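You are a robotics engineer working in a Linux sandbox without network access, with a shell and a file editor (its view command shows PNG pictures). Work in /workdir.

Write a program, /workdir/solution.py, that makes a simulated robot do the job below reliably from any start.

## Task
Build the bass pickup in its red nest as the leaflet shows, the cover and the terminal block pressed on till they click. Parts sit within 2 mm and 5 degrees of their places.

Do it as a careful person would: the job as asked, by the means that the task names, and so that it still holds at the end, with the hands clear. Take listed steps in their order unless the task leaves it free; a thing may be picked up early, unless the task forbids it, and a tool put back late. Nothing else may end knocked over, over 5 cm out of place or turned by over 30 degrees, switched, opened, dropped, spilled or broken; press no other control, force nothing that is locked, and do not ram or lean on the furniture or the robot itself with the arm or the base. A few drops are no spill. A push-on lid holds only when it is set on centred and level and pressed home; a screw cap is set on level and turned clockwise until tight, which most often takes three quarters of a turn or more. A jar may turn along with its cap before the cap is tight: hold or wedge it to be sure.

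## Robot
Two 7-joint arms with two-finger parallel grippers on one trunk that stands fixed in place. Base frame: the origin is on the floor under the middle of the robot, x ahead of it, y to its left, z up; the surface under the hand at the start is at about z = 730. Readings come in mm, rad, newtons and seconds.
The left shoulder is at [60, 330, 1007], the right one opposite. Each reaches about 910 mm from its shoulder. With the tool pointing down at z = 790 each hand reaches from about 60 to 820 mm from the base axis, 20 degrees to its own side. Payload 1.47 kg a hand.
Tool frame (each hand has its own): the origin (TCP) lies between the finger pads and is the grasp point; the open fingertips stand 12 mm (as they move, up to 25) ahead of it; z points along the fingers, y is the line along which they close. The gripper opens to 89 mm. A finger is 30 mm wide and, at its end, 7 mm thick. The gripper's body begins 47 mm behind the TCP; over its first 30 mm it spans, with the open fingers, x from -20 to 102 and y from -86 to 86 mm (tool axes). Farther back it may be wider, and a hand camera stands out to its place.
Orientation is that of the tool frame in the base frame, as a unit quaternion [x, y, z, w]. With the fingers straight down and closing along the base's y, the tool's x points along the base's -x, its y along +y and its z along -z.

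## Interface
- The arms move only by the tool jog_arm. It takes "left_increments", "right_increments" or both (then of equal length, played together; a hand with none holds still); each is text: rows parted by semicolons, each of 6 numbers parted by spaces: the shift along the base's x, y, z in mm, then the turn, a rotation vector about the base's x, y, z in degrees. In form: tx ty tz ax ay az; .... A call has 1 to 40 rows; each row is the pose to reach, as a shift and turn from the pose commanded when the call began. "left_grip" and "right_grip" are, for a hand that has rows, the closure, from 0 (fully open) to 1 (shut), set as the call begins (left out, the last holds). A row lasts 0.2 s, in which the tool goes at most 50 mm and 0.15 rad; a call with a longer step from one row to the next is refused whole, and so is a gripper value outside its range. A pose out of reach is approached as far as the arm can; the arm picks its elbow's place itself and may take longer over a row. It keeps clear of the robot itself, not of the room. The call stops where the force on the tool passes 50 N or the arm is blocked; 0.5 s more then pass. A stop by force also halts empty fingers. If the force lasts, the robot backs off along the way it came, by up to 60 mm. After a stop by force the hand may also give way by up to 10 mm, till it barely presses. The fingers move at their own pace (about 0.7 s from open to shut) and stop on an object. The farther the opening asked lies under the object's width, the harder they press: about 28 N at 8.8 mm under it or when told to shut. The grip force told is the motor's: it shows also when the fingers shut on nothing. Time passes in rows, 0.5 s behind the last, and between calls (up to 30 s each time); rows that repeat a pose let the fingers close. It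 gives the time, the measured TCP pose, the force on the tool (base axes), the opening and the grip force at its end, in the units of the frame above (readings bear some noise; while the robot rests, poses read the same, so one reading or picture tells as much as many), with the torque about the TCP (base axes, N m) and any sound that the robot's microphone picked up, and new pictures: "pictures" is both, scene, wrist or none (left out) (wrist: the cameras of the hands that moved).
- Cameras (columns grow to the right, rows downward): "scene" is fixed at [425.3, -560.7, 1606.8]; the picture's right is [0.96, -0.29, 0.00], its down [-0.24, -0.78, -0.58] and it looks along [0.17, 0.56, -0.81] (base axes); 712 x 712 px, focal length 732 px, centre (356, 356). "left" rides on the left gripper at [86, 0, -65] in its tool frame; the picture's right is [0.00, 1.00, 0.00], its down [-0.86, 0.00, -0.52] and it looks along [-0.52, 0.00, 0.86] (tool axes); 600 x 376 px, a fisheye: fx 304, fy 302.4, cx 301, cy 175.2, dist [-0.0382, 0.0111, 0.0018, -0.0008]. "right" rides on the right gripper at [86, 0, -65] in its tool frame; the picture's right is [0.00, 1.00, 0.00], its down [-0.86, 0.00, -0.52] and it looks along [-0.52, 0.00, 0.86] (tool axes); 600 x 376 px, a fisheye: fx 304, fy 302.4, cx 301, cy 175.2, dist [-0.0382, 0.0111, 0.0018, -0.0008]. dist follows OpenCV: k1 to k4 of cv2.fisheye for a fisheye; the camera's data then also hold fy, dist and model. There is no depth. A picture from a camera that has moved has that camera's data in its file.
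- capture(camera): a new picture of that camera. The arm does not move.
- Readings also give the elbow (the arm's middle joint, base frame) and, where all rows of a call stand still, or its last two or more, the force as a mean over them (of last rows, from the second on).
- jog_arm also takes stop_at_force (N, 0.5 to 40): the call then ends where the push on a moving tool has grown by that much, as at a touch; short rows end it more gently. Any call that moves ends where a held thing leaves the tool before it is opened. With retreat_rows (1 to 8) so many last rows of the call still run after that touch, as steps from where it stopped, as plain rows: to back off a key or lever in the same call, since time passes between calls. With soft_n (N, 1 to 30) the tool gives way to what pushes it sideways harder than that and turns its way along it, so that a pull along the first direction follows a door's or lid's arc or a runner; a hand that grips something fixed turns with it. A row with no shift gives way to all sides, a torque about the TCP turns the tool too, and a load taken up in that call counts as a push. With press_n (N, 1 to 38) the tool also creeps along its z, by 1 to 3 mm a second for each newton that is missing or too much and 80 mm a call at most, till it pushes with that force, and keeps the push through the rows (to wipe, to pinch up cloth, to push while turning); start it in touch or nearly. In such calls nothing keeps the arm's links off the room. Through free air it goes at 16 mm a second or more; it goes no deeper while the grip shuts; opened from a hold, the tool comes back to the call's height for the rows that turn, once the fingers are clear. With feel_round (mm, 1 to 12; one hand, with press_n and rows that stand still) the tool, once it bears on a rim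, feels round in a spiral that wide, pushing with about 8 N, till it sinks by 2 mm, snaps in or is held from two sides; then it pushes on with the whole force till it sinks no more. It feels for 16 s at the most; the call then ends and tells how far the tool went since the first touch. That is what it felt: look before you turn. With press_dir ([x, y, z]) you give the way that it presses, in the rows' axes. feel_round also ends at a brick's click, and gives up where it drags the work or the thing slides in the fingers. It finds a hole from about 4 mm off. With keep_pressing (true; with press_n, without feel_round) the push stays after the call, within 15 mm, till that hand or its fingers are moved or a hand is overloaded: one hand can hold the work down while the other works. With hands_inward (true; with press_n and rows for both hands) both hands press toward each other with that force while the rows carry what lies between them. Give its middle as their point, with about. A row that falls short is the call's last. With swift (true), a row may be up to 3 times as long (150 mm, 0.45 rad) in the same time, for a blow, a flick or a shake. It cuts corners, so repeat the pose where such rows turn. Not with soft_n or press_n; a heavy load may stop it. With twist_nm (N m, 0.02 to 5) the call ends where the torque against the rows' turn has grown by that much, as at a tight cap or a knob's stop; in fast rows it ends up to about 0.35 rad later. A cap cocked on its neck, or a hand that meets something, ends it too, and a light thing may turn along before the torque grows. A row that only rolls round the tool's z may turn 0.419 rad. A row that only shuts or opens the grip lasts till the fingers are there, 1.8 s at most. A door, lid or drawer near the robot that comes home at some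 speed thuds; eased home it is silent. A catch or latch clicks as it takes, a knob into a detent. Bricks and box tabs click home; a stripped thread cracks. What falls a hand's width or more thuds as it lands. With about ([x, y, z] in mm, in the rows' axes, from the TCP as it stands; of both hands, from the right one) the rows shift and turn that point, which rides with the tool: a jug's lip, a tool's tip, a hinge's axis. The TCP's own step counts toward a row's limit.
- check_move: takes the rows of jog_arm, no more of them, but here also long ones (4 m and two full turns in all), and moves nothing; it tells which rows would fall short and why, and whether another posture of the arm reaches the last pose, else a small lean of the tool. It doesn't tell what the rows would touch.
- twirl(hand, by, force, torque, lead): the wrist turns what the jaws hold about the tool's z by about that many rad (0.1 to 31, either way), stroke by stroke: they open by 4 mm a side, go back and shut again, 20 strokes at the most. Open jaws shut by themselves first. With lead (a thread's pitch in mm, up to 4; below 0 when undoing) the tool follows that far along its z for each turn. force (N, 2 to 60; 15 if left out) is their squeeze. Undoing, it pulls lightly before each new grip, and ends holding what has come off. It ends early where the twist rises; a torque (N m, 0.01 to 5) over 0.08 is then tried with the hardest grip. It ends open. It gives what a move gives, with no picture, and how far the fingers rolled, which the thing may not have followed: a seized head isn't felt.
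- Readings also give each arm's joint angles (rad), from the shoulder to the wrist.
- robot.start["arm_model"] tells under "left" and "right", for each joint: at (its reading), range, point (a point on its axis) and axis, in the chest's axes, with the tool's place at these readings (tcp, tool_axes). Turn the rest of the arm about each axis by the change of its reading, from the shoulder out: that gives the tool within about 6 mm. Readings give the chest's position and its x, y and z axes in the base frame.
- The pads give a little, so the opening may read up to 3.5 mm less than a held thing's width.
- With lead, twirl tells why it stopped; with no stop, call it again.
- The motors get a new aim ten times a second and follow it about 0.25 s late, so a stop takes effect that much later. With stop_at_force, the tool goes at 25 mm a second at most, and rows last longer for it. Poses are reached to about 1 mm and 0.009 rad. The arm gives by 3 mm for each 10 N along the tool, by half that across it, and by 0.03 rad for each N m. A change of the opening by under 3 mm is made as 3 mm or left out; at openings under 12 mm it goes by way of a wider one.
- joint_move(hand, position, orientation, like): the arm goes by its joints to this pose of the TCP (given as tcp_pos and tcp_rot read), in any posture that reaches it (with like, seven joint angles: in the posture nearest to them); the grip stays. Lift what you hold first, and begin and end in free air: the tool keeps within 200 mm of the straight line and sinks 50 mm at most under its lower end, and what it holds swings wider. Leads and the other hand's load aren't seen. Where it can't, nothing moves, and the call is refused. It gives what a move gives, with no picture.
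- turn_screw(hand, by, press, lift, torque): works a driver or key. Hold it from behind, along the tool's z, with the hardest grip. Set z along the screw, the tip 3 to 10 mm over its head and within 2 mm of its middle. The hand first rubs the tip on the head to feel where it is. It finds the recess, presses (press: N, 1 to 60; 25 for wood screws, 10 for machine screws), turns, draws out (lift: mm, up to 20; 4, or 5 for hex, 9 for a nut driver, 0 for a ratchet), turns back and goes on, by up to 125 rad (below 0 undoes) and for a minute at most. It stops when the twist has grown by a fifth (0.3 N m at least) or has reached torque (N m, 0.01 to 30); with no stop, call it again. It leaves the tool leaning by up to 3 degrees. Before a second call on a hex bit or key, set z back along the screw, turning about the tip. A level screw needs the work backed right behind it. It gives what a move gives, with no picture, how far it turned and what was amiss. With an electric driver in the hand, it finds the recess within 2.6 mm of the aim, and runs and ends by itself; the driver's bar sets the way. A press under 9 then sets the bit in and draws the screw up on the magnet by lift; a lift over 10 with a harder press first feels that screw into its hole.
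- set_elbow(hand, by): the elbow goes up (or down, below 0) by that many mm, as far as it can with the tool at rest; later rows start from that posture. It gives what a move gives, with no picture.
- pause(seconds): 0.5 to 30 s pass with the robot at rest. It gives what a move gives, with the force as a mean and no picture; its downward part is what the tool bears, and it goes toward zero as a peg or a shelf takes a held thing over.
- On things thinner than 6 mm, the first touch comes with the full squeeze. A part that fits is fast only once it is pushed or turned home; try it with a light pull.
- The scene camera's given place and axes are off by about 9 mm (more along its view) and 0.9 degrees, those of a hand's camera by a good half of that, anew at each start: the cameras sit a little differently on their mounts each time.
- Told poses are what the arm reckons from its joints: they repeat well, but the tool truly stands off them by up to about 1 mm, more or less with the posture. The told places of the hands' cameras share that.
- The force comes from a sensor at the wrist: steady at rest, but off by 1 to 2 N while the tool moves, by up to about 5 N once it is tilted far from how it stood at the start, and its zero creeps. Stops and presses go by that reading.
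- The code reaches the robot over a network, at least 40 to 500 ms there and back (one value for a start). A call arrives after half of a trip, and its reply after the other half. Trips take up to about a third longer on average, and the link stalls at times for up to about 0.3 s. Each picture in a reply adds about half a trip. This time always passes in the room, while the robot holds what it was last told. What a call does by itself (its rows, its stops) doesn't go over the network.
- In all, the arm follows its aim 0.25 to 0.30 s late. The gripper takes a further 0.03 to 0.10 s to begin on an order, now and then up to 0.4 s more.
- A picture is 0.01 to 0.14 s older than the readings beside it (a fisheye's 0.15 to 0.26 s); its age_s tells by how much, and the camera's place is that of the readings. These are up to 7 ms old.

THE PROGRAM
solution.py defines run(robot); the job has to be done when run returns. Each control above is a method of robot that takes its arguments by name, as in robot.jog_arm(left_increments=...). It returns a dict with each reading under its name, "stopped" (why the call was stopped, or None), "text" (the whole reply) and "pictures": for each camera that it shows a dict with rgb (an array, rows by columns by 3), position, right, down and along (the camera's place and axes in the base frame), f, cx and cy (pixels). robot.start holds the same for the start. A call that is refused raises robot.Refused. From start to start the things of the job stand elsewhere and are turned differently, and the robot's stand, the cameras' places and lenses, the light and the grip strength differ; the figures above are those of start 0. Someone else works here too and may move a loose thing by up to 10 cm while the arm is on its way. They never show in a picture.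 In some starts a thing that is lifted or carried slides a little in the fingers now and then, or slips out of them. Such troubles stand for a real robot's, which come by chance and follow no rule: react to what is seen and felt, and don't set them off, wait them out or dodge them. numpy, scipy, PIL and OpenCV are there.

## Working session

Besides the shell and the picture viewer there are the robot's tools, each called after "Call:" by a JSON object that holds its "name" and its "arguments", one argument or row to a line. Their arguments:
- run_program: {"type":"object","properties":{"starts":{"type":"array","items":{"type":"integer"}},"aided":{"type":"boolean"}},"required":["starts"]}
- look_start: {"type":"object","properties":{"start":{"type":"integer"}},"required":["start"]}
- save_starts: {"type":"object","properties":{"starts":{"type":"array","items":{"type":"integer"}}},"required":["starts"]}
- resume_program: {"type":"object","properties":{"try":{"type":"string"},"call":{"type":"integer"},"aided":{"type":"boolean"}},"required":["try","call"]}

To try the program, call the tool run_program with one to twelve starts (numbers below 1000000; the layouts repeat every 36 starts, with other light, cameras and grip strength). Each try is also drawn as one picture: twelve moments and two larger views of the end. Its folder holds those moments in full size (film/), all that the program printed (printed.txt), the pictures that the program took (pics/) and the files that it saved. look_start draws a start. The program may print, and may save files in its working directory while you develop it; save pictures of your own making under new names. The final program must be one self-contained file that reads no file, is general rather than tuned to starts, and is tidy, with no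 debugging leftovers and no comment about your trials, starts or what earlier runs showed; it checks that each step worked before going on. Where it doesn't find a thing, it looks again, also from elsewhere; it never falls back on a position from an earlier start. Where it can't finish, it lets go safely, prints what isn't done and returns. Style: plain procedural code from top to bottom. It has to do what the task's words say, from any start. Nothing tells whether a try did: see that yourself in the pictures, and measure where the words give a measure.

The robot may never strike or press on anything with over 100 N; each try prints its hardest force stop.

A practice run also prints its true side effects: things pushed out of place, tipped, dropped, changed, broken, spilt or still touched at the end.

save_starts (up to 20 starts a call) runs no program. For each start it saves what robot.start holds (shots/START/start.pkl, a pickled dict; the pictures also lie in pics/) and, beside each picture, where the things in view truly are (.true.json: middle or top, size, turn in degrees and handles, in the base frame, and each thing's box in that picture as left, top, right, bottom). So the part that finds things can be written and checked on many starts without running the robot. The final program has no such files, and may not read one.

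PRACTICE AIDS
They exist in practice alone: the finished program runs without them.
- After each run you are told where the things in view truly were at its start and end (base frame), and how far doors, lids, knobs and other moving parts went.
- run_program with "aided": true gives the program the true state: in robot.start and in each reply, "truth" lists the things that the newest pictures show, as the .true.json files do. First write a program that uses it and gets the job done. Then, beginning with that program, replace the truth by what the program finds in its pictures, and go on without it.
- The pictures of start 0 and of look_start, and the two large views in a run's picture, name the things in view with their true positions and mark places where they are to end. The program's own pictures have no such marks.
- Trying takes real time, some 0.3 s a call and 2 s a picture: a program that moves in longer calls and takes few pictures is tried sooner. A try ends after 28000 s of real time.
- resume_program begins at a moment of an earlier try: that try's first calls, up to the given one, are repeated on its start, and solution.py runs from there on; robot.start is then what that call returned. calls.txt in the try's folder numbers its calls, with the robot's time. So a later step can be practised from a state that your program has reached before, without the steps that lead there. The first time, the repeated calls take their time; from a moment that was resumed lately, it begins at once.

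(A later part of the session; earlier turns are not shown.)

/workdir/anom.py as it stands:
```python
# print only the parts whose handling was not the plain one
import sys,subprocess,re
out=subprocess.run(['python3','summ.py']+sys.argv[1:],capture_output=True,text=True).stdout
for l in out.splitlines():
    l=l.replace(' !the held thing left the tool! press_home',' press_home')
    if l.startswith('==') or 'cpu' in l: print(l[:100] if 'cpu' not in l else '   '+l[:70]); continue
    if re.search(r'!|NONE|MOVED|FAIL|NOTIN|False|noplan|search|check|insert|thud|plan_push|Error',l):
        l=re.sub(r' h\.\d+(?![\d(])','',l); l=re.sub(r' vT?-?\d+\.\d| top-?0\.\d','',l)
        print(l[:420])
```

```bash
cd /workdir && python3 anom.py runs/045_* 2>&1 | cut -c1-330 | head -70; ls runs/045_start1035 runs/045_start1035/film; ls runs/045_start1035/pics | tail -4
```

```text
== runs/045_start1030
290 spacer 2 :  x topNONE T(l t-0 c1.2 FAIL) search_near spacer True [657.38 265.13 7 x w5.7 T(l t-0 c1.2) feel[0.1,-0.8,0.1] feel[-0.9,1.6,0.1] NOTIN(0.2,0.2,1.5/1.0) feel[0.0,0.6,0.0] feel[0.8,0.1,0.0] NOTIN(1.4,0.6,1.4/1.0) set_down spacer True insert spacer 2 back x w5.7 T(l t-0 c1.2) feel[-0.3,0.4,-1.4] in(0.2,0.3,0.1/1.0) 
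437 black :  x w21.9 T(l t-0 c2.0) set_down black True insert black bobbin back x w21.9 T(l t-0 c1.5) in(0.2,0.3,4.2/4.9) fit(0.4,-0.7,-0.2;0.3,-0.3).53
   785.0 c327 cpu 32 elbow (554.1, 3) nest [652.71 -26.99 761.9 ]
== runs/045_start1031
340 cream :  noplan x noplan search_near cream True [783.24 337.26 74 x w21.8 T(l t14 c9.8 stage) set_down cream True x w21.8 T(l t-0 c0.1) in(0.1,-0.4,0.3/0.0) fit(0.6,-0.1,-0.3;-0.2,-1.1).91
   746.8 c283 cpu 41 elbow (585.0, 128) nest [652.62  73.28 762.34]
== runs/045_start1032
   614.2 c266 cpu 26 elbow (583.2, 139) nest [652.57 -27.1  762.16]
== runs/045_start1033
703 block :  x x w21.9 T(r t-0 c4.1 stage) set_down block True x x w21.9 T(r t-22 c10.4 stage) !the held thing left the tool! set_down block False search_near block True [542.53  -8.03 74 x x w21.9 T(r t-22 c10.4 stage) set_down block True x w21.9 T(r t0 c0.5) feel[-1.5,0.7,-7.0] HEARD-snap in(-0.7,0.7,0.4/0.0)
   707.4 c290 cpu 28 elbow (584.9, 194) nest [652.6  -27.53 762.27]
== runs/045_start1034
487 spacer 2 :  xNONE search_near spacer True [682.01  79.99 7 w62.0 T(l t-0 c2.5 stage) set_down spacer True x w6.5 T(l t-0 c1.2) h.48(-1.6,-0.0,-0.1) set_down spacer True xMOVED xMOVED x topNONE T(l t-0 c1.2 FAIL) search_near spacer True [582.13   0.51 7 x top-1.1 w6.5 T(l t-0 c1.2) h.62(2.2,0.1,0.1) set_down spacer True x top
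548 cream :  x w22.0 !the held thing left the tool! T(l t26 c13.5 stage) set_down cream False search_near cream True [827.92 416.42 74 x w22.0 T(l t26 c6.9) in(-0.1,0.2,-0.3/0.0) fit(0.1,-0.1,-0.3;-0.0,-0.8).93
763 pole 5 :  x w9.2 T(r t14 c4.7) set_down pole True insert pole 5 back x w9.2 T(l t-0 c1.9) in(0.4,-0.1,3.1/3.7) fit(-0.1,-0.1,-0.4;0.0,0.0).49
834 pole 6 :  x w9.2 T(r t14 c4.1) set_down pole True insert pole 6 back x w9.5 T(l t-0 c2.1) in(0.4,0.3,3.1/3.7) fit(-0.0,-0.0,0.6;0.0,0.0).38
1258 block :  x x w22.0 T(r t-22 c11.1 stage) set_down block True x w22.0 T(r t-22 c11.8 stage) set_down block True x w22.0 T(r t-22 c12.5 stage) set_down block True x w21.5 T(r t-22 c12.3 stage) set_down block True x x w22.0 T(r t-22 c11.1 stage) set_down block True x w22.0 T(r t-22 c11.8 stage) set_down block True x w22.0 T(r 
   1262.2 c493 cpu 56 elbow (596.0, 16) nest [702.33  73.21 762.21]
== runs/045_start1035
123 baseplate :  MAP x w54.1 T(l t6 c0.3) !the held thing left the tool! insert baseplate lost search_near baseplate True [592.64  87.7 x w54.1 T(l t8 c0.3) in(0.2,-0.7,-0.4/0.0) fit(-0.1,-0.0,0.1;0.2,-0.6).52
   632.3 c271 cpu 34 elbow (603.2, 136) nest [652.38 -26.55 761.7 ]
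== runs/045_start1036
652 pole 8 :  xMOVED x w9.2 T(r t-0 c3.6 stage) h.35(2.9,0.2,-0.0) set_down pole True xNONE search_near pole True [526.1    4.51 743 x w9.2 T(r t-26 c16.3 stage) set_down pole True x w9.2 T(r t-0 c2.1) feel[-0.2,0.5,-13.8] in(0.1,0.1,3.1/3.7) fit(0.0,-0.0,0.0;0.0,0.0).66
   796.5 c324 cpu 34 elbow (591.1, 123) nest [652.47 -27.03 761.29]
== runs/045_start1037
111 baseplate :  MAP xMOVED search_near baseplate True [538.15  50.0 x w54.0 T(r t-0 c0.3) in(-0.2,-0.3,-0.5/0.0) fit(-0.5,-0.4,0.5;-0.5,0.7).41
573 cover :  xNONE search_near cover True [ 493.6  -310.14  w51.6 T(r t-0 c0.5) in(0.4,-0.1,0.6/0.0) HEARD-snap press_home cover True
   635.3 c269 cpu 30 elbow (624.9, 16) nest [652.95 -26.98 761.97]
== runs/045_start1038
123 baseplate :  MAP x w54.0 T(l t4 c0.3) !the held thing left the tool! insert baseplate lost search_near baseplate True [535.04 200.0 x w54.0 T(l t-0 c0.3) in(0.4,-0.1,0.1/0.0) fit(0.6,0.4,0.4;0.1,-0.7).53
462 pole 4 :  x w9.2 T(r t7 c2.9) !the held thing left the tool! insert pole 4 lost search_near pole True [715.27 -87.03 751 x w9.2 T(r t7 c3.0) in(-0.2,0.1,3.3/3.7) fit(0.0,-0.1,1.4;0.0,0.0).46
   715.8 c295 cpu 33 elbow (589.9, 160) nest [652.37  72.96 762.  ]
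== runs/045_start1039
365 cream :  x w0.0 T(l t20 c17.2 stage FAIL) search_near cream True [899.55 276.1  74 x w22.0 T(l t40 c18.9 stage) set_down cream True x w22.0 T(r t-0 c0.1) in(0.3,-0.1,-0.1/0.0) fit(0.1,0.1,-0.7;-0.2,-0.2).94
   723.9 c292 cpu 26 elbow (595.1, 15) nest [652.83 -76.95 762.31]
== runs/045_start1040
103 baseplate :  MAP xMOVED search_near baseplate True [ 413.92  296 x w53.9 T(l t3 c1.3) in(0.2,0.1,-0.4/0.0) fit(0.4,0.3,0.1;-0.2,-0.6).49
637 pole 8 :  x w9.2 T(l t-0 c4.0 stage) set_down pole True xNONE search_near pole True [529.26 -50.08 744 w9.2 T(l t-26 c16.9 stage) set_down pole True x w9.2 T(l t-0 c2.1) feel[-0.2,0.9,-14.1] in(0.0,0.0,2.8/3.7) fit(0.0,0.1,-0.5;0.0,0.0).62
   736.2 c309 cpu 42 elbow (612.0, 20) nest [652.78  73.54 762.11]
== runs/045_start1041
   715.2 c286 cpu 24 elbow (609.1, 20) nest [652.65  72.67 762.32]
runs/045_start1035:
calls.txt
film
film.png
joints.pkl
log.pkl
log.txt
pics
printed.txt
solution.py

runs/045_start1035/film:
00_0s.png
01_26s.png
02_52s.png
03_93s.png
04_124s.png
05_165s.png
06_205s.png
07_272s.png
08_338s.png
09_444s.png
10_547s.png
11_633s.png
309_right.json
309_right.png
316_scene.json
316_scene.png
```

View /workdir/runs/045_start1035/film.png

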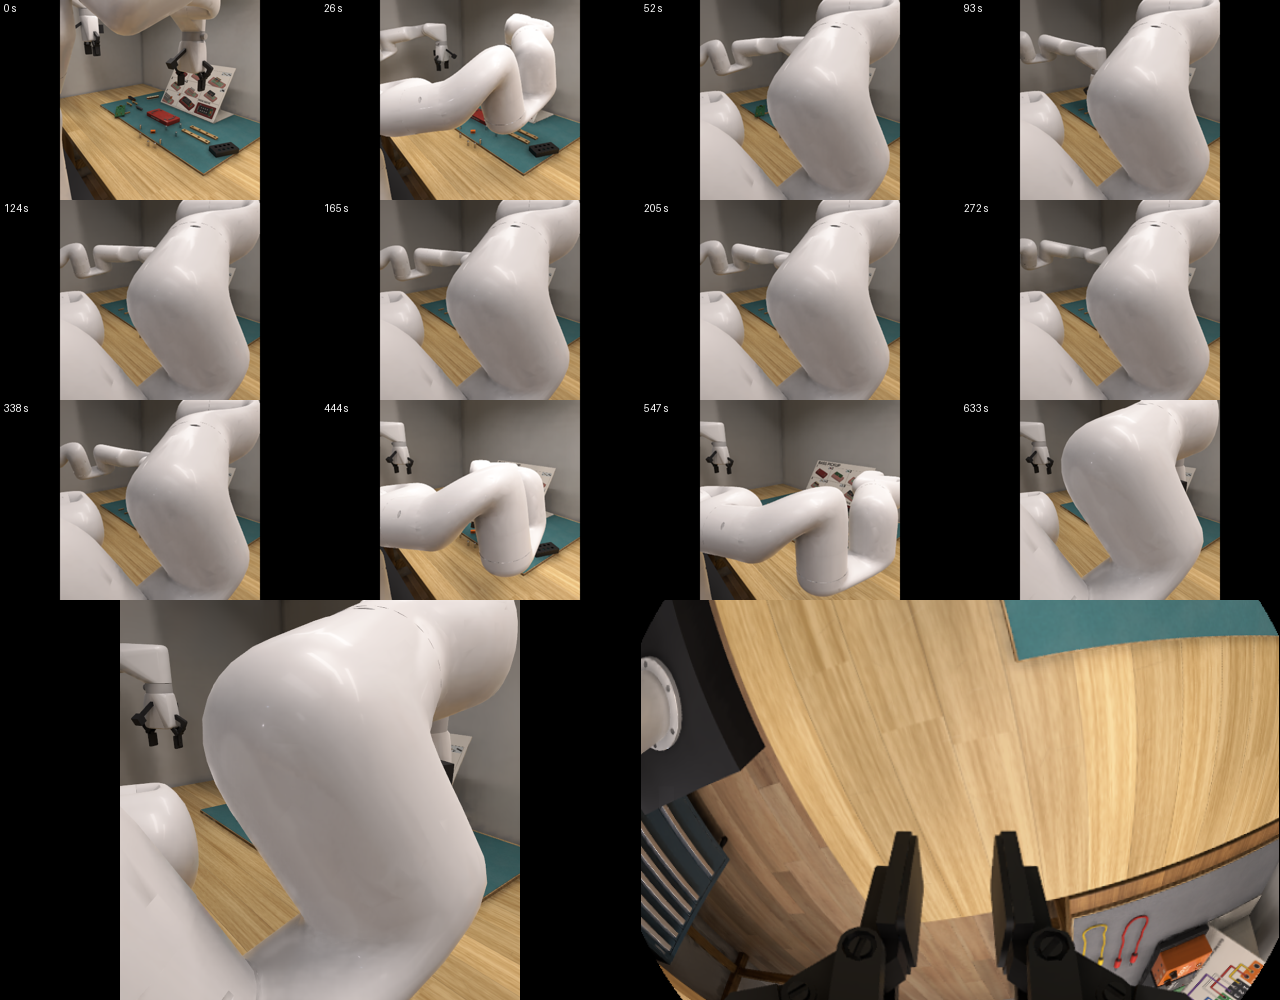

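```bash
cd /workdir && cat lastpics.py; awk '/install cover/{f=1} f' runs/045_start1034/log.txt | grep -E "take|examine|plan|search|set_down|install|!" | cut -c1-170 | head -90
```

```text
import cv2,glob,numpy as np,sys
fs=sorted(glob.glob('/workdir/runs/%s/pics/*t.png'%sys.argv[1]))
fs=fs[-int(sys.argv[2]):] if len(sys.argv)==3 else [f for f in fs if int(sys.argv[2])<=int(f.split('/')[-1][:3])<=int(sys.argv[3])]
ims=[cv2.resize((255*(cv2.imread(f)/255.)**0.7).astype(np.uint8),None,fx=0.75,fy=0.75) for f in fs]
for im,f in zip(ims,fs): cv2.putText(im,f.split('/')[-1],(5,20),0,0.6,(0,255,255),2)
while len(ims)%3: ims.append(0*ims[0])
cv2.imwrite('/workdir/v/a.png',np.vstack([np.hstack(ims[i:i+3]) for i in range(0,len(ims),3)]))
 950.2 c366 install cover True ==========
 953.9 c367 examine block #367 [ 530.3  -141.23  745.67] d[ 0.71  0.12 -0.29] lean 90
 962.6 c369 examine block #369 [ 529.12 -142.14  745.75] d[-1.19 -0.91  0.09] lean 90
 972.0 c374 take block right tilt -22 cost 11.1 drop 0.0 open 32 seat False w 22.0 
 987.0 c380 set_down block True
 990.2 c381 examine block #381 [580.1    0.22 746.15] d[-0.08 -0.1  -1.48] lean 90
1003.8 c386 take block right tilt -22 cost 11.8 drop 0.0 open 32 seat False w 22.0 
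1020.5 c392 set_down block True
1023.6 c393 examine block #393 [578.11  -0.02 745.99] d[-2.1   0.49 -1.64] lean 90
1033.4 c398 take block right tilt -22 cost 12.5 drop 0.0 open 32 seat False w 22.0 
1046.0 c404 set_down block True
1049.3 c405 examine block #405 [578.6    0.5  747.42] d[-0.91  0.21 -0.21] lean 180
1062.8 c410 take block right tilt -22 cost 12.3 drop 0.9 open 32 seat False w 21.5 
1077.5 c416 set_down block True
1081.0 c417 examine block #417 [580.14  -1.98 745.78] d[-0.07 -2.3  -0.  ] lean 90
1083.7 c418 examine block #418 [580.83  -2.25 745.96] d[ 0.69 -0.27  0.18] lean 90
1093.0 c423 take block right tilt -22 cost 11.1 drop 0.0 open 32 seat False w 22.0 
1107.7 c429 set_down block True
1111.1 c430 examine block #430 [579.99   0.03 746.19] d[-0.24 -0.17 -1.44] lean 90
1124.8 c435 take block right tilt -22 cost 11.8 drop 0.0 open 32 seat False w 22.0 
1141.0 c441 set_down block True
1144.4 c442 examine block #442 [578.12   0.99 745.87] d[-1.26  0.8  -1.76] lean 90
1154.2 c447 take block right tilt -22 cost 12.6 drop 0.0 open 32 seat False w 22.0 
1166.8 c453 set_down block True
1170.0 c454 examine block #454 [579.76   0.41 746.2 ] d[-0.47 -0.01 -1.43] lean 90
1180.0 c459 take block right tilt -22 cost 12.5 drop 0.0 open 32 seat False w 21.5 
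1192.8 c465 set_down block True
1196.0 c466 examine block #466 [574.02   0.26 746.16] d[-6.48  0.02 -1.47] lean 90
1199.1 c467 examine block #467 [576.93   0.94 745.67] d[ 2.91  0.68 -0.48] lean 90
1202.3 c468 examine block #468 [576.86   0.67 745.95] d[-0.07 -0.27  0.28] lean 90
1211.7 c473 take block right tilt -22 cost 12.1 drop 0.0 open 32 seat False w 22.0 
1224.2 c479 set_down block True
1227.5 c480 examine block #480 [578.76   0.24 747.38] d[-1.19 -0.06 -0.26] lean 0
1236.5 c485 take block right tilt 14 cost 2.6 drop 0.0 open 32 seat True w 22.0 
1255.0 c490    ! it sank and bears again, or is held from two sides {'l went since the first touch': [-1.5, -1.7, -1.9], 'heard': 'snap'} F [ 0.2  0.4 -0.6] w 22.0
1258.2 c492 install block True ==========
```

```bash
cd /workdir && sed -n 1,475p src/f_work.py
```

```text
# ---------------------------------------------------------------- looking about

def look_at(point, distance, sights=(Z,), hands=HANDS, yaw=None):
    """A view of a point, or None if no camera can be brought to it."""
    hand, pose = viewpoint(hands, np.asarray(point, float), distance, sights, yaw)
    return travel(hand, pose, FULL_OPEN, look=True)["view"] if hand else None


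def survey_bench():
    """Look over the whole bench, calibrate both hand cameras on the nest, and find the parts."""
    views = []
    for x, height in ((620, 1045), (560, 1090)):
        views += [travel(hand, survey_pose(hand, x, y, height), FULL_OPEN, look=True)["view"]
                  for hand, ys in (("left", (270, 130, -10)), ("right", (-290, -140, 10))) for y in ys]
        for hand in HANDS:
            arms[hand]["tint"] = mat_tint([view for view in views if view["hand"] == hand])
        rough = rough_nest(views)
        if rough is not None:
            break
    else:
        return False
    bench["nest"] = rough
    map_bench(views)
    nests = {}
    for hand in HANDS:
        views += filter(None, [look_at(rough[:3, 3], 200, hands=[hand], yaw=yaw) for yaw in (160 * SIDE[hand], 0)])
        nests[hand] = calibrate(hand, [view for view in views if view["hand"] == hand], rough)
    bench["nest"] = frame(np.mean([nest[:3, 3] for nest, _ in nests.values()], 0),
                          best_of(nests.values())[0][:3, :3])
    for hand in HANDS:
        arms[hand]["offset"] = bench["nest"][:3, 3] - nests[hand][0][:3, 3]
    map_bench(views)
    map_parts(views)
    return True


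def search_bench():
    """Find the loose parts anew, from lower down and from other places than at first."""
    places = [(x, y * side, TABLE) for side in (1, -1)
              for x, y in ((520, 0), (520, 200), (560, 400), (780, 330), (740, 110))]
    map_parts([view for view in (look_at(place, 250) for place in places) if view])


def pick_out(view, kind, place, on_nest, tried):
    """Measure from both flanks what resembles a part in a view, and note it if it is one. Returns whether it is."""
    found = candidates([view], kind, around(frame(place), 190), 9, on_nest=on_nest)
    found.sort(key=lambda item: np.linalg.norm(item[1][:2, 3] - place[:2]) / 500 - item[0])
    found = [pose for score, pose in found if score > (0.55 if kind == "pole" else 0.3) and is_new(kind, pose)
             and all(np.linalg.norm((pose - other)[:2, 3]) > 14 for other in tried)]
    for rough in found[:2]:
        flanks = [look_at(rough[:3, 3], 165, [Z + side * 0.65 * rough[:3, 1]]) for side in (1, -1)]
        views = [view, *filter(None, flanks)]
        merit, pose = (judge_by_nest(views, rough) if kind == "pole" and over_nest(rough[:3, 3], 30)
                       else judge(views, kind, rough, fallen=True))
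        if merit > 0.5 and is_new(kind, pose):
            loose[kind].insert(0, pose)
            return True
        tried.append(rough)
    return False


def search_near(kind, place):
    """Look for a part that has fallen or been moved near a place. Returns whether it was found.

    Much in the nest resembles a pole: one is sought there last, and only once a pole has gone astray."""
    views, tried = [], []
    for sight in (Z, Z + 0.5 * Y, Z - 0.5 * Y):
        view = look_at((*place[:2], TABLE + MAT_HEIGHT), 260, [sight])
        views += [view] if view else []
        if view and pick_out(view, kind, place, kind != "pole", tried):
            return True
    if kind != "pole" or kind not in session["astray"] or len(views) < 2:
        return False
    if any(pick_out(view, kind, place, True, tried) for view in views):
        return True
    perched = perched_poles(views)[:1]
    loose[kind] = perched + loose[kind]
    return bool(perched)


def forget(kind, pose):
    loose[kind] = others(kind, pose)


def update(view, kind, pose):
    """Bring a loose part up to date with a view, or by a search. Returns its pose, or None if it isn't where it was."""
    seen = examine(view, kind, pose) if view else None
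    forget(kind, pose)
    if seen is not None and np.linalg.norm((seen - pose)[:3, 3]) < 12:
        loose[kind].insert(0, seen)
        map_poles([view], around(seen, 90), 0.72)
        return seen
    if seen is None and len(loose[kind]) >= still_wanted(kind):
        return None
    if search_near(kind, (pose if seen is None else seen)[:3, 3]):
        return loose[kind][0] if np.linalg.norm((loose[kind][0] - pose)[:3, 3]) < 4 else None
    if seen is not None:
        loose[kind].insert(0, seen)
    return None


def lookout(move):
    """A pose short of a grasp from which the hand's camera sees the part, or None."""
    tilt = np.degrees(np.arcsin(move["take"][2, 0]))
    for part in (1, 0.5, 0):
        pose = move["take"] @ shift(z=20) @ turn(Y, part * (np.clip(tilt, 0, 35) - tilt)) @ shift(z=-65)
        clear = lift_needed(pose[None], hand_boxes(12, look_opening(move)), obstacles())[0] < -5
        if clear and strain(move["hand"], pose) < np.inf:
            return pose
    return None


def look_opening(move):
    return min(move["opening"] + 35, FULL_OPEN)


def reach_for(name):
    """Bring a hand over a loose part. Returns the pose and the move that a fresh look bears out.

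    The pose is None if no such part is found, the move if no hand can grasp it."""
    kind = kind_of(name)
    for look in range(6):
        if not loose[kind]:
            break
        poses = [pose for pose in loose[kind] if over_nest(pose[:3, 3])] or loose[kind]
        planned = ((pose, plan(name, pose)) for pose in poses)
        pose, move = next((pair for pair in planned if pair[1]), (poses[0], None))
        if kind == "block" and roll_of(pose) % 180:
            pose = update(look_at(pose[:3, 3], 135, [Z + s * 0.85 * pose[:3, 2] for s in (1, -1)]), kind, pose)
            if pose is None:
                continue
            move = plan(name, pose)
        stand = lookout(move) if move else None
        view = (look_at(pose[:3, 3], 165) if stand is None
                else travel(move["hand"], stand, look_opening(move), look=True)["view"])
        seen = update(view, kind, pose)
        if seen is not None and np.linalg.norm((seen - pose)[:3, 3]) < 4:
            fresh = plan(name, seen)
            if (look > 1 or stand is None or fresh["hand"] == view["hand"]) if fresh else move is None:
                return seen, fresh
    return None, None


# ---------------------------------------------------------------- handling

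def lower(hand, goal, force, slow=4.0, up=Z):
    """Go down to a goal, slowly at the end, and stop at a touch."""
    start, near = aim(hand), raised(goal, slow, up)
    if (start - near)[:3, 3] @ up > 1:
        frames = between(start, near, 5) + between(near, goal, 1.2)
    else:
        frames = between(start, goal, 1.2)
    return jog(hand, frames + [goal], stop_at_force=force)


def rise(hand, height, opening=None, look=False):
    """Go straight up, gently at first."""
    steps = [step for step in (1.5, 4, 9, 18, 32) if step < height] + [height]
    return jog(hand, [raised(aim(hand), step) for step in steps], opening, look)


def set_opening(hand, opening):
    return jog(hand, [aim(hand)], opening)


def is_held(move):
    return -4.5 < arms[move["hand"]]["width"] - move["width"] < 3


def feel_top(kind, pose, move):
    """Touch a bar's top with a fingertip, if there is room. Returns the grasp at the height felt, or None."""
    hand, probe, shut = move["hand"], move["take"] @ shift(y=3.8), hand_boxes(0, 0)
    top = raised(probe, lift_needed(probe[None], shut, moved(move["take"] @ inverse(move["grasp"]), SOLIDS[kind]))[0])
    if lift_needed(top[None], shut, obstacles(but=pose))[0] > 0:
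        return move["take"]
    travel(hand, raised(top, 18), 0)
    lower(hand, raised(top, -8), 1.5, 19)
    higher = (tool(hand) - top)[2, 3]
    jog(hand, between(aim(hand), raised(aim(hand), 6), 3))
    return raised(move["take"], higher) if -6 < higher < 4 else None


def take(kind, pose, move):
    """Grasp a part and lift it. Returns its pose in the tool's frame, or None if it isn't held."""
    hand, up = move["hand"], move["up"]
    goal = feel_top(kind, pose, move) if kind in BARS else move["take"]
    if goal is not None:
        travel(hand, raised(goal, 22, up), move["opening"])
        set_opening(hand, move["opening"])
        touched = lower(hand, goal, 3, up=up)["stopped"]
        if np.linalg.norm((tool(hand) - goal)[:3, 3]) < 2 + may_fall_short(kind):
            if touched:
                rise(hand, max(fingertip(move["width"]) - fingertip(move["opening"]) - 0.8, 0.3))
            set_opening(hand, 0)
            if is_held(move):
                held = inverse(tool(hand)) @ goal @ inverse(move["grasp"])
                held[1, 3] = 0
                forget(kind, pose)
                rise(hand, 18)
                return held
            set_opening(hand, move["opening"])
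    session["failed"].append(move["take"])
    rise(hand, 32)
    return None


def push(name, pose):
    """Pull or shove a part that can't be grasped into the clear. Returns where it may be now."""
    planned = plan_pull(name, pose) or plan_push(name, pose)
    if planned is None:
        return pose[:3, 3]
    hand, opening, start, end = planned
    session["failed"].append(start)
    travel(hand, raised(start, 25), opening)
    touched, way = lower(hand, start, 2, 12)["stopped"], (end - start)[:3, 3]
    if opening:
        jog(hand, [aim(hand)] * 3 + between(aim(hand), frame(way) @ aim(hand), 4), press_n=5, press_dir=[0, 0, -1])
    else:
        if touched:
            rise(hand, 1.5)
        jog(hand, between(aim(hand), frame(way) @ aim(hand), 4), stop_at_force=6)
        jog(hand, between(aim(hand), frame(-4 * unit(way)) @ aim(hand), 3))
    place = (pose + tool(hand) - start)[:3, 3]
    rise(hand, 32)
    return place


def bring(kind, move, held, goal, height):
    """Carry a held part to that height over a goal. Returns a view there, or None if the part was lost."""
    if not is_held(move):
        return None
    reply = travel(move["hand"], raised(goal @ inverse(held), height), load=moved(held, SOLIDS[kind], 2), look=True)
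    return reply["view"] if is_held(move) else None


def let_go(move, opening):
    set_opening(move["hand"], opening)
    rise(move["hand"], 20)


def set_down(kind, move, held, goal):
    """Stand a held part on the bench for another grasp. Returns whether it got there."""
    hand = move["hand"]
    view = bring(kind, move, held, goal, 22)
    if view is None:
        return False
    seen, share = sight_held(view, kind, held)
    held = seen if share > 0.6 * USUAL_SHARE[kind] else held
    jog(hand, between(aim(hand), raised(goal @ inverse(held), 12), 10))
    lower(hand, raised(goal @ inverse(held), -4), 2.5, 8)
    lie = lying(goal)
    rest = tool(hand) @ held @ inverse(lie)
    if abs(goal[2, 1]) > 0.6:
        set_opening(hand, snug_opening(move["width"]))
        jog(hand, between(aim(hand), aim(hand) @ shift(z=-20), 4))
    let_go(move, move["width"] + 12)
    rise(hand, 25)
    level = goal[2, 3] - half_height(kind, goal) + half_height(kind, lie)
    loose[kind].insert(0, shift(*rest[:2, 3], level) @ turn(Z, heading(rest[:3, 1]) - 90) @ lie)
    return True


def line_up(name, move, grasped, view):
    """Bring a held part exactly over its seat, just clear of what guides it.

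    Returns the tool frame that would seat it, or None if it was lost."""
    kind, hand = kind_of(name), move["hand"]
    for look in range(4):
        held, _ = sight_held(view, kind, grasped)
        part = view_tool(view) @ held
        seats = sight_seat(view, name, moved(part, SOLIDS[kind], 0.7)) @ spins_of(kind)
        seat = max(seats, key=lambda pose: np.sum(pose[:3, :3] * part[:3, :3]))
        errors = carry(part, corners_of(kind)) - carry(raised(seat, ENTRY[kind] + 3), corners_of(kind))
        done = look == 3 or np.linalg.norm(errors, axis=1).max() < 2
        over = raised(seat @ inverse(held), ENTRY[kind] + 3)
        view = jog(hand, between(aim(hand), over, 4), look=not done)["view"]
        if not is_held(move):
            return None
        if done:
            return seat @ inverse(held)


def ease_off(hand, idle):
    """Give way sideways till the held part no longer bears on its guides, which would tip it as the jaws open."""
    for _ in range(3):
        sideways = (arms[hand]["force"] - idle) * (X + Y)
        if np.linalg.norm(sideways) > 2.2:
            jog(hand, [frame(0.14 * sideways) @ aim(hand)] * 3)


def feel_in(name, move, goal):
    """Lower a part that is lined up, and feel for its seat if it meets a rim. Returns whether it went in."""
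    kind, hand = kind_of(name), move["hand"]
    clicks, idle = session["clicks"], arms[hand]["force"]
    surely = move["drop"] + SURELY_IN[kind]

    def is_in(height):
        error = (tool(hand) - goal)[:3, 3]
        return (error[2] < height and np.hypot(*error[:2]) < 4.5 and is_held(move)) or session["clicks"] > clicks

    lower(hand, raised(goal, move["drop"] - 1.5), 3, ENTRY[kind] + 6)
    for width, height in ((3, surely), (5, max(surely, 1.3))):
        if not is_held(move) or is_in(height):
            break
        jog(hand, [aim(hand)] * 2, press_n=FEEL_FORCE.get(kind, 4), feel_round=width, press_dir=[0, 0, -1])
        ease_off(hand, idle)
    return is_in(max(surely, 1.3))


def insert(name, move, held, origin):
    """Put a held part in its seat, or else back on the mat. Returns "in", "back" or "lost".

    The first time that a part doesn't show in the fingers as it was grasped, it goes back at once."""
    kind, hand = kind_of(name), move["hand"]
    view = bring(kind, move, held, move["goal"], ENTRY[kind] + 10)
    askew = view and name not in session["askew"] and sight_held(view, kind, held)[1] < 0.6 * USUAL_SHARE[kind]
    session["askew"] += [name] if askew else []
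    for _ in range(0 if askew else 2):
        goal = line_up(name, move, held, view) if view else None
        if goal is None:
            return "lost"
        if feel_in(name, move, goal):
            let_go(move, snug_opening(move["width"]))
            return "in"
        if not is_held(move):
            return "lost"
        view = rise(hand, goal[2, 3] + ENTRY[kind] + 6 - aim(hand)[2, 3], look=True)["view"]
    return "back" if set_down(kind, move, held, plan_aside(name, move, held, origin)) else "lost"


def press_home(name):
    """Press on a part with the fingertips till it clicks. Returns whether it did."""
    kind, clicks = kind_of(name), session["clicks"]
    opening, spins = (37, (0, 180)) if kind == "cover" else (0, (90, 270))
    top = seat_of(name) @ shift(z=SIZE[kind][2] / 2)
    poses = np.array([top @ on_fingertips(spin, tilt, opening) for tilt in (0, 10, 20) for spin in spins])
    blocked = lift_needed(raised(poses, 1), hand_boxes(opening, opening), obstacles()) > 0
    costs = np.array([take_cost(hand, poses) + 50 * blocked + np.repeat([0, 3, 6], 2) for hand in HANDS])
    h, p = np.unravel_index(costs.argmin(), costs.shape)
    hand, goal = HANDS[h], poses[p]
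    view = travel(hand, raised(goal, 18), opening, look=True)["view"]
    goal = sight_seat(view, name, moved(seat_of(name), SOLIDS[kind], 1.0)) @ inverse(seat_of(name)) @ goal
    jog(hand, between(aim(hand), raised(goal, 12), 4))
    lower(hand, raised(goal, -1), 3, 8)
    for force in (22, 37):
        if session["clicks"] == clicks:
            jog(hand, [aim(hand)] * 8, press_n=force, press_dir=[0, 0, -1])
    rise(hand, 20)
    return session["clicks"] > clicks


def is_seated(kind, offset, share):
    """Whether a sighting shows a part in its seat. A bar, or a part that should have clicked, gets less room."""
    errors = carry(offset, corners_of(kind)) - corners_of(kind)
    return (share > 0.5 * USUAL_SHARE[kind] and np.abs(errors[:, :2]).max() < 1.8 and offset[2, 3] > -2.8
            and errors[:, 2].max() < (1.2 if kind in CLICKING + BARS else 2.0 + 0.01 * SIZE[kind][0]))


def check_spacers(view):
    """Note as loose again a spacer that was tipped while the magnet went in beside it."""
    for name in ("spacer 1", "spacer 2"):
        if is_tipped(view, pose_in_nest(name)):
            loose["spacer"].insert(0, pose_in_nest(name))
            fitted["magnet"] = SEATS["magnet"]
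            del fitted[name]


def check(name):
    """Look at a part that has been let go. Note it as fitted if it sits in its seat, else as loose."""
    kind, seat, hands = kind_of(name), seat_of(name), [session["hand"]]
    views = [rise(session["hand"], 18, FULL_OPEN, look=True)["view"]]
    if kind in BARS:
        views += filter(None, [look_at(seat[:3, 3], 125, [Z + side * 0.8 * seat[:3, 1] for side in (1, -1)], hands)])
    sightings = [sight_fitted(views, name)]
    if not is_seated(kind, *sightings[0]):
        other_side = 2 * Z - unit((camera(views[-1]) - seat)[:3, 3] * (1, 1, 0))
        view = look_at(seat[:3, 3], 135, [other_side], hands)
        sightings += [sight_fitted(views * (kind in BARS) + [view], name)] if view else []
    if is_seated(kind, *sightings[-1]):
        offset = sightings[-1][0]
        fitted[name] = (SEATS[name] @ shift(*np.clip(offset[:2, 3], -0.8, 0.8))
                        @ turn(Z, np.clip(heading(offset[:3, 0]), -1, 1)))
        if kind == "magnet":
            check_spacers(aligned(views[0], name))
        return True
    offset, share = best_of(sightings)
    session["astray"].add(kind)
    if share > 0.6 * USUAL_SHARE[kind]:
        loose[kind].insert(0, seat @ offset)
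    else:
        search_near(kind, seat[:3, 3])
    return False


def install(name, aside=False):
    """Fit one part, or only move it aside, out of another's way. Returns whether that is done."""
    kind, searches, misses, cleared = kind_of(name), 0, 0, 0
    for _ in range(4 if aside else 12):
        pose, move = reach_for(name)
        if aside and move is None:
            break
        if pose is None:
            searches += 1
            if searches > 2:
                break
            if not search_near(kind, bench["nest"][:3, 3]):
                search_bench()
            continue
        neighbour = in_the_way(name, pose) if move is None and cleared < 2 else None
        if neighbour:
            cleared += 1
            install(neighbour, aside=True)
            continue
        if move is None or misses == 2:
            forget(kind, pose)
            search_near(kind, push(name, pose))
            misses = 0
            continue
        held, clicks = take(kind, pose, move), session["clicks"]
        if held is None:
            misses += 1
            forget(kind, pose)
            search_near(kind, pose[:3, 3])
            continue
        if kind == "spacer" and move["seat"] and arms[move["hand"]]["width"] > SPACER_WIDTH:
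            move = {**move, "seat": False, "goal": plan_aside(name, move, held, pose) @ turn(X, 90)}
            held = held @ turn(X, 90)
        elif aside and move["seat"]:
            move = {**move, "seat": False, "goal": plan_aside(name, move, held, pose)}
        if move["seat"]:
            outcome = insert(name, move, held, pose)
        else:
            outcome = "back" if set_down(kind, move, held, move["goal"]) else "lost"
        if outcome == "lost":
            session["astray"].add(kind)
            place = (tool(move["hand"]) @ held)[:3, 3]
            set_opening(move["hand"], snug_opening(move["width"]))
            if kind in CLICKING or np.linalg.norm(place[:2] - seat_of(name)[:2, 3]) > 5:
                search_near(kind, place)
            elif check(name):
                return True
        elif outcome == "in":
            if kind in CLICKING and (session["clicks"] > clicks or press_home(name)):
                fitted[name] = SEATS[name]
                return True
            if check(name):
                return True
        elif aside:
            return True
    return False


def stand_clear(hand):
    """Put down whatever a hand still holds, and take the hand away from the work."""
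    if arms[hand]["squeeze"] > 8 and arms[hand]["width"] > 2:
        lower(hand, raised(aim(hand), TABLE - aim(hand)[2, 3]), 3)
        set_opening(hand, arms[hand]["width"] + 8)
        rise(hand, 32)
    park(hand)


def run(robot):
    try:
        get_ready(robot)
        if survey_bench():
            for _ in range(len(SEATS) + 4):
                if not missing() or not install(missing()[0]):
                    break
    except (robot.Refused, RuntimeError) as trouble:
        print("Had to stop:", trouble)
    if "hand" in session:
        stand_clear(session["hand"])
    print("Not done: " + ", ".join(missing()) if missing() else "The pickup is built.")
```

```bash
cd /workdir && awk '/install cover/{f=1} f' runs/045_start1034/log.txt | cut -c1-170 | head -64; grep -n "def plan(" -B2 -A75 src/e_planning.py
```

```text
 950.2 c366 install cover True ==========
 953.9 c367 examine block #367 [ 530.3  -141.23  745.67] d[ 0.71  0.12 -0.29] lean 90
 962.6 c369 examine block #369 [ 529.12 -142.14  745.75] d[-1.19 -0.91  0.09] lean 90
 968.8 c372 lower free left [ 0.23  0.03 -0.16] F [ 0.2 -0.3 -0.6]
 970.3 c373 set_opening shut to 22.0
 972.0 c374 take block right tilt -22 cost 11.1 drop 0.0 open 32 seat False w 22.0 
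 977.9 c375 sight_held block #375 [-0.11  0.   -0.23  0.   -0.04 -0.14] 0.65
 981.8 c377 lower touch left [0.18 0.4  4.02] F [ 0.9 -0.7 -0.6]
 987.0 c380 set_down block True
 990.2 c381 examine block #381 [580.1    0.22 746.15] d[-0.08 -0.1  -1.48] lean 90
1000.8 c384 lower free left [-0.22 -0.03  0.34] F [ 0.2 -0.3 -1. ]
1002.1 c385 set_opening shut to 22.0
1003.8 c386 take block right tilt -22 cost 11.8 drop 0.0 open 32 seat False w 22.0 
1010.8 c387 sight_held block #387 [ 1.04  0.   -0.86 -0.01  0.03  0.28] 0.48
1015.4 c389 lower touch left [ 0.18 -0.58  1.35] F [ 0.9 -0.3 -0.3]
1020.5 c392 set_down block True
1023.6 c393 examine block #393 [578.11  -0.02 745.99] d[-2.1   0.49 -1.64] lean 90
1030.5 c396 lower free left [ 0.11 -0.03  0.2 ] F [-0.6  0.5 -1.1]
1031.7 c397 set_opening shut to 22.0
1033.4 c398 take block right tilt -22 cost 12.5 drop 0.0 open 32 seat False w 22.0 
1037.0 c399 sight_held block #399 [-0.49  0.   -0.43  0.   -0.06 -0.07] 0.69
1040.8 c401 lower touch left [-0.55  0.28  3.26] F [ 1.  -0.3 -0.6]
1046.0 c404 set_down block True
1049.3 c405 examine block #405 [578.6    0.5  747.42] d[-0.91  0.21 -0.21] lean 180
1059.6 c408 lower free left [0.41 0.08 0.09] F [ 0.5 -0.2 -1. ]
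1061.1 c409 set_opening shut to 21.5
1062.8 c410 take block right tilt -22 cost 12.3 drop 0.9 open 32 seat False w 21.5 
1068.5 c411 sight_held block #411 [ 0.06 -0.    0.58  0.    0.08  0.04] 0.63
1072.4 c413 lower touch left [0.29 0.26 3.71] F [ 0.4  0.4 -1.3]
1077.5 c416 set_down block True
1081.0 c417 examine block #417 [580.14  -1.98 745.78] d[-0.07 -2.3  -0.  ] lean 90
1083.7 c418 examine block #418 [580.83  -2.25 745.96] d[ 0.69 -0.27  0.18] lean 90
1090.0 c421 lower free left [ 0.52 -0.25 -0.78] F [ 0.   0.1 -0.5]
1091.3 c422 set_opening shut to 22.0
1093.0 c423 take block right tilt -22 cost 11.1 drop 0.0 open 32 seat False w 22.0 
1098.5 c424 sight_held block #424 [-0.26  0.   -0.31  0.   -0.09 -0.25] 0.63
1102.5 c426 lower touch left [0.2  0.12 3.27] F [ 0.9 -0.6 -0.8]
1107.7 c429 set_down block True
1111.1 c430 examine block #430 [579.99   0.03 746.19] d[-0.24 -0.17 -1.44] lean 90
1121.8 c433 lower free left [0.08 0.45 0.1 ] F [ 0.4 -0.3 -0.9]
1123.1 c434 set_opening shut to 22.0
1124.8 c435 take block right tilt -22 cost 11.8 drop 0.0 open 32 seat False w 22.0 
1131.7 c436 sight_held block #436 [ 0.47  0.    0.04 -0.01 -0.04  0.24] 0.49
1135.9 c438 lower touch left [-0.48  0.3   2.92] F [ 0.8 -0.3 -0.6]
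1141.0 c441 set_down block True
1144.4 c442 examine block #442 [578.12   0.99 745.87] d[-1.26  0.8  -1.76] lean 90
1151.2 c445 lower free left [-0.2  -0.34 -0.38] F [-0.4  0.7 -0.9]
1152.5 c446 set_opening shut to 22.0
1154.2 c447 take block right tilt -22 cost 12.6 drop 0.0 open 32 seat False w 22.0 
1158.0 c448 sight_held block #448 [-0.66  0.   -0.44  0.01 -0.11 -0.32] 0.69
1161.7 c450 lower touch left [0.28 0.33 4.2 ] F [ 0.8 -0.3 -0.9]
1166.8 c453 set_down block True
1170.0 c454 examine block #454 [579.76   0.41 746.2 ] d[-0.47 -0.01 -1.43] lean 90
1177.0 c457 lower free left [ 0.05 -0.03 -0.01] F [-0.3  0.4 -0.9]
1178.3 c458 set_opening shut to 21.5
1180.0 c459 take block right tilt -22 cost 12.5 drop 0.0 open 32 seat False w 21.5 
1183.5 c460 sight_held block #460 [-1.86  0.   -0.4   0.01  0.02 -0.29] 0.31
1187.7 c462 lower touch left [0.44 0.34 3.08] F [ 0.9 -0.4 -0.7]
1192.8 c465 set_down block True
1196.0 c466 examine block #466 [574.02   0.26 746.16] d[-6.48  0.02 -1.47] lean 90
1199.1 c467 examine block #467 [576.93   0.94 745.67] d[ 2.91  0.68 -0.48] lean 90
1202.3 c468 examine block #468 [576.86   0.67 745.95] d[-0.07 -0.27  0.28] lean 90
1208.7 c471 lower free left [-0.02  0.28  0.04] F [-0.3  0.3 -1. ]
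1210.0 c472 set_opening shut to 22.0
209-
210-
211:def plan(name, pose):
212-    """The next move for a part, or None. The jaws can square a slim part that is tipped about its length."""
213-    kind = kind_of(name)
214-    if not is_slim(kind):
215-        return plan_from(name, pose)
216-    rest, _ = resting(kind, pose)
217-    bank = np.degrees(np.arctan2(rest[2, 1], rest[2, 2]))
218-    squared = pose @ turn(X, -bank)
219-    move = plan_by_ends(name, squared) if kind in BARS and over_nest(pose[:3, 3]) else None
220-    if move is None and abs(bank) > 15 and kind != "spacer":
221-        move = plan_from(name, pose)
222-    return move or plan_from(name, squared)
223-
224-
225-def plan_aside(name, move, held, origin):
226-    """A pose on the mat at which a hand can let go of the part that it holds; at worst, the one that it came from."""
227-    goals, costs = free_spots(name, None, 0)
228-    goals, costs = np.concatenate([goals, [origin]]), np.r_[costs, 30]
229-    puts = goals @ inverse(held)
230-    drops = lift_needed(puts, hand_boxes(move["width"], move["width"] + 12), obstacles())
231-    return goals[np.argmin(costs + np.minimum(strain(move["hand"], puts), 99) + 10 * np.maximum(drops, 0))]
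232-
233-
234-def in_the_way(name, pose):
235-    """The name of another loose part without which this one could be grasped, or None. It becomes next of its kind."""
236-    for kind, other in {kind_of(other): other for other in reversed(missing())}.items():
237-        poses = loose[kind]
238-        for near in (near for near in poses if kind != kind_of(name) and np.linalg.norm((near - pose)[:2, 3]) < 130):
239-            rest = loose[kind] = others(kind, near)
240-            freed = plan(name, pose)
241-            loose[kind] = poses
242-            if freed and plan(other, near):
243-                loose[kind] = [near, *rest]
244-                return other
245-    return None
246-
247-
248-def plan_pull(name, pose):
249-    """A hand, its opening and the frames between which a fingertip in a bobbin's hole pulls it clear; or None."""
250-    kind, rest, opening = kind_of(name), obstacles(but=pose), 17
251-    if kind not in BOBBINS or abs(pose[2, 2]) < 0.97:
252-        return None
253-    ways = np.array(list(product((-30, -15, 0, 15, 30), (45, 35, 55), (1, -1))))
254-    fingers = np.array([on_fingertips(spin, tilt, opening) @ shift(y=side * (opening / 2 + 3.3))
255-                        for spin, tilt, side in ways])
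256-    best = (20, None)
257-    for end, length in product((0, 180), (30, 55, 80, 110)):
258-        facing = frame(pose[:3, 3]) @ turn(Z, heading(pose[:3, 0]) + end)
259-        starts = facing @ shift(HOLES[-1], 0, SIZE[kind][2] / 2 - 3.5) @ fingers
260-        steps = np.array([frame(facing[:3, 0] * length * part) for part in np.linspace(0, 1, 7)])
261-        if lift_needed(steps @ pose, moved(frame(), SOLIDS[kind], -1.5), rest[2:]).max() > 0:
262-            continue
263-        blocked = np.max([lift_needed(step @ starts, hand_boxes(opening, opening), rest) for step in steps], 0) > -1
264-        costs = np.array([take_cost(hand, starts) + strain(hand, steps[-1] @ starts) for hand in HANDS])
265-        costs = np.where(blocked, np.inf, costs + np.abs(ways - (0, 45, 0)) @ (0.05, 0.1, 0) + length / 40)
266-        onward = plan(name, steps[-1] @ pose) if costs.min() < best[0] else None
267-        if onward and costs.min() + onward["cost"] / 3 < best[0]:
268-            h, k = np.unravel_index(costs.argmin(), costs.shape)
269-            best = (costs.min() + onward["cost"] / 3, (HANDS[h], opening, starts[k], steps[-1] @ starts[k]))
270-    return best[1]
271-
272-
273-def plan_push(name, pose):
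274-    """A hand, its opening and the frames between which it shoves a part to where it can be grasped; or None."""
275-    kind, rest, shut = kind_of(name), obstacles(), hand_boxes(0, 0)
276-    fixed, body = bench["leaflet"] + bench["racks"] + assembly(), moved(frame(), SOLIDS[kind][:1], -1.5)
277-    rested, sizes = resting(kind, pose)
278-    ways = np.array(list(product((4, 12), (0, 4, -4), range(0, 360, 90), (0, 15, 30))))
279-    ends = list(product((15, -15), (8, -8), [fingertip(0)]))
280-    fingers = np.array([shift(-carry(finger, ends)[:, 0].max(), aside) @ finger
281-                        for _, aside, spin, tilt in ways for finger in [on_fingertips(spin, tilt, 0)]])
282-    backs = np.array([shift(-back) for back in ways[:, 0]])
283-    best = (np.inf, None)
284-    for length, quarter in product((10, 20, 40, 65, 95, 125), range(4)):
285-        facing = frame(pose[:3, 3]) @ turn(Z, heading(rested[:3, 1]) - 90 + 90 * quarter)
286-        behind = facing @ shift(-sizes[quarter % 2] / 2)
```

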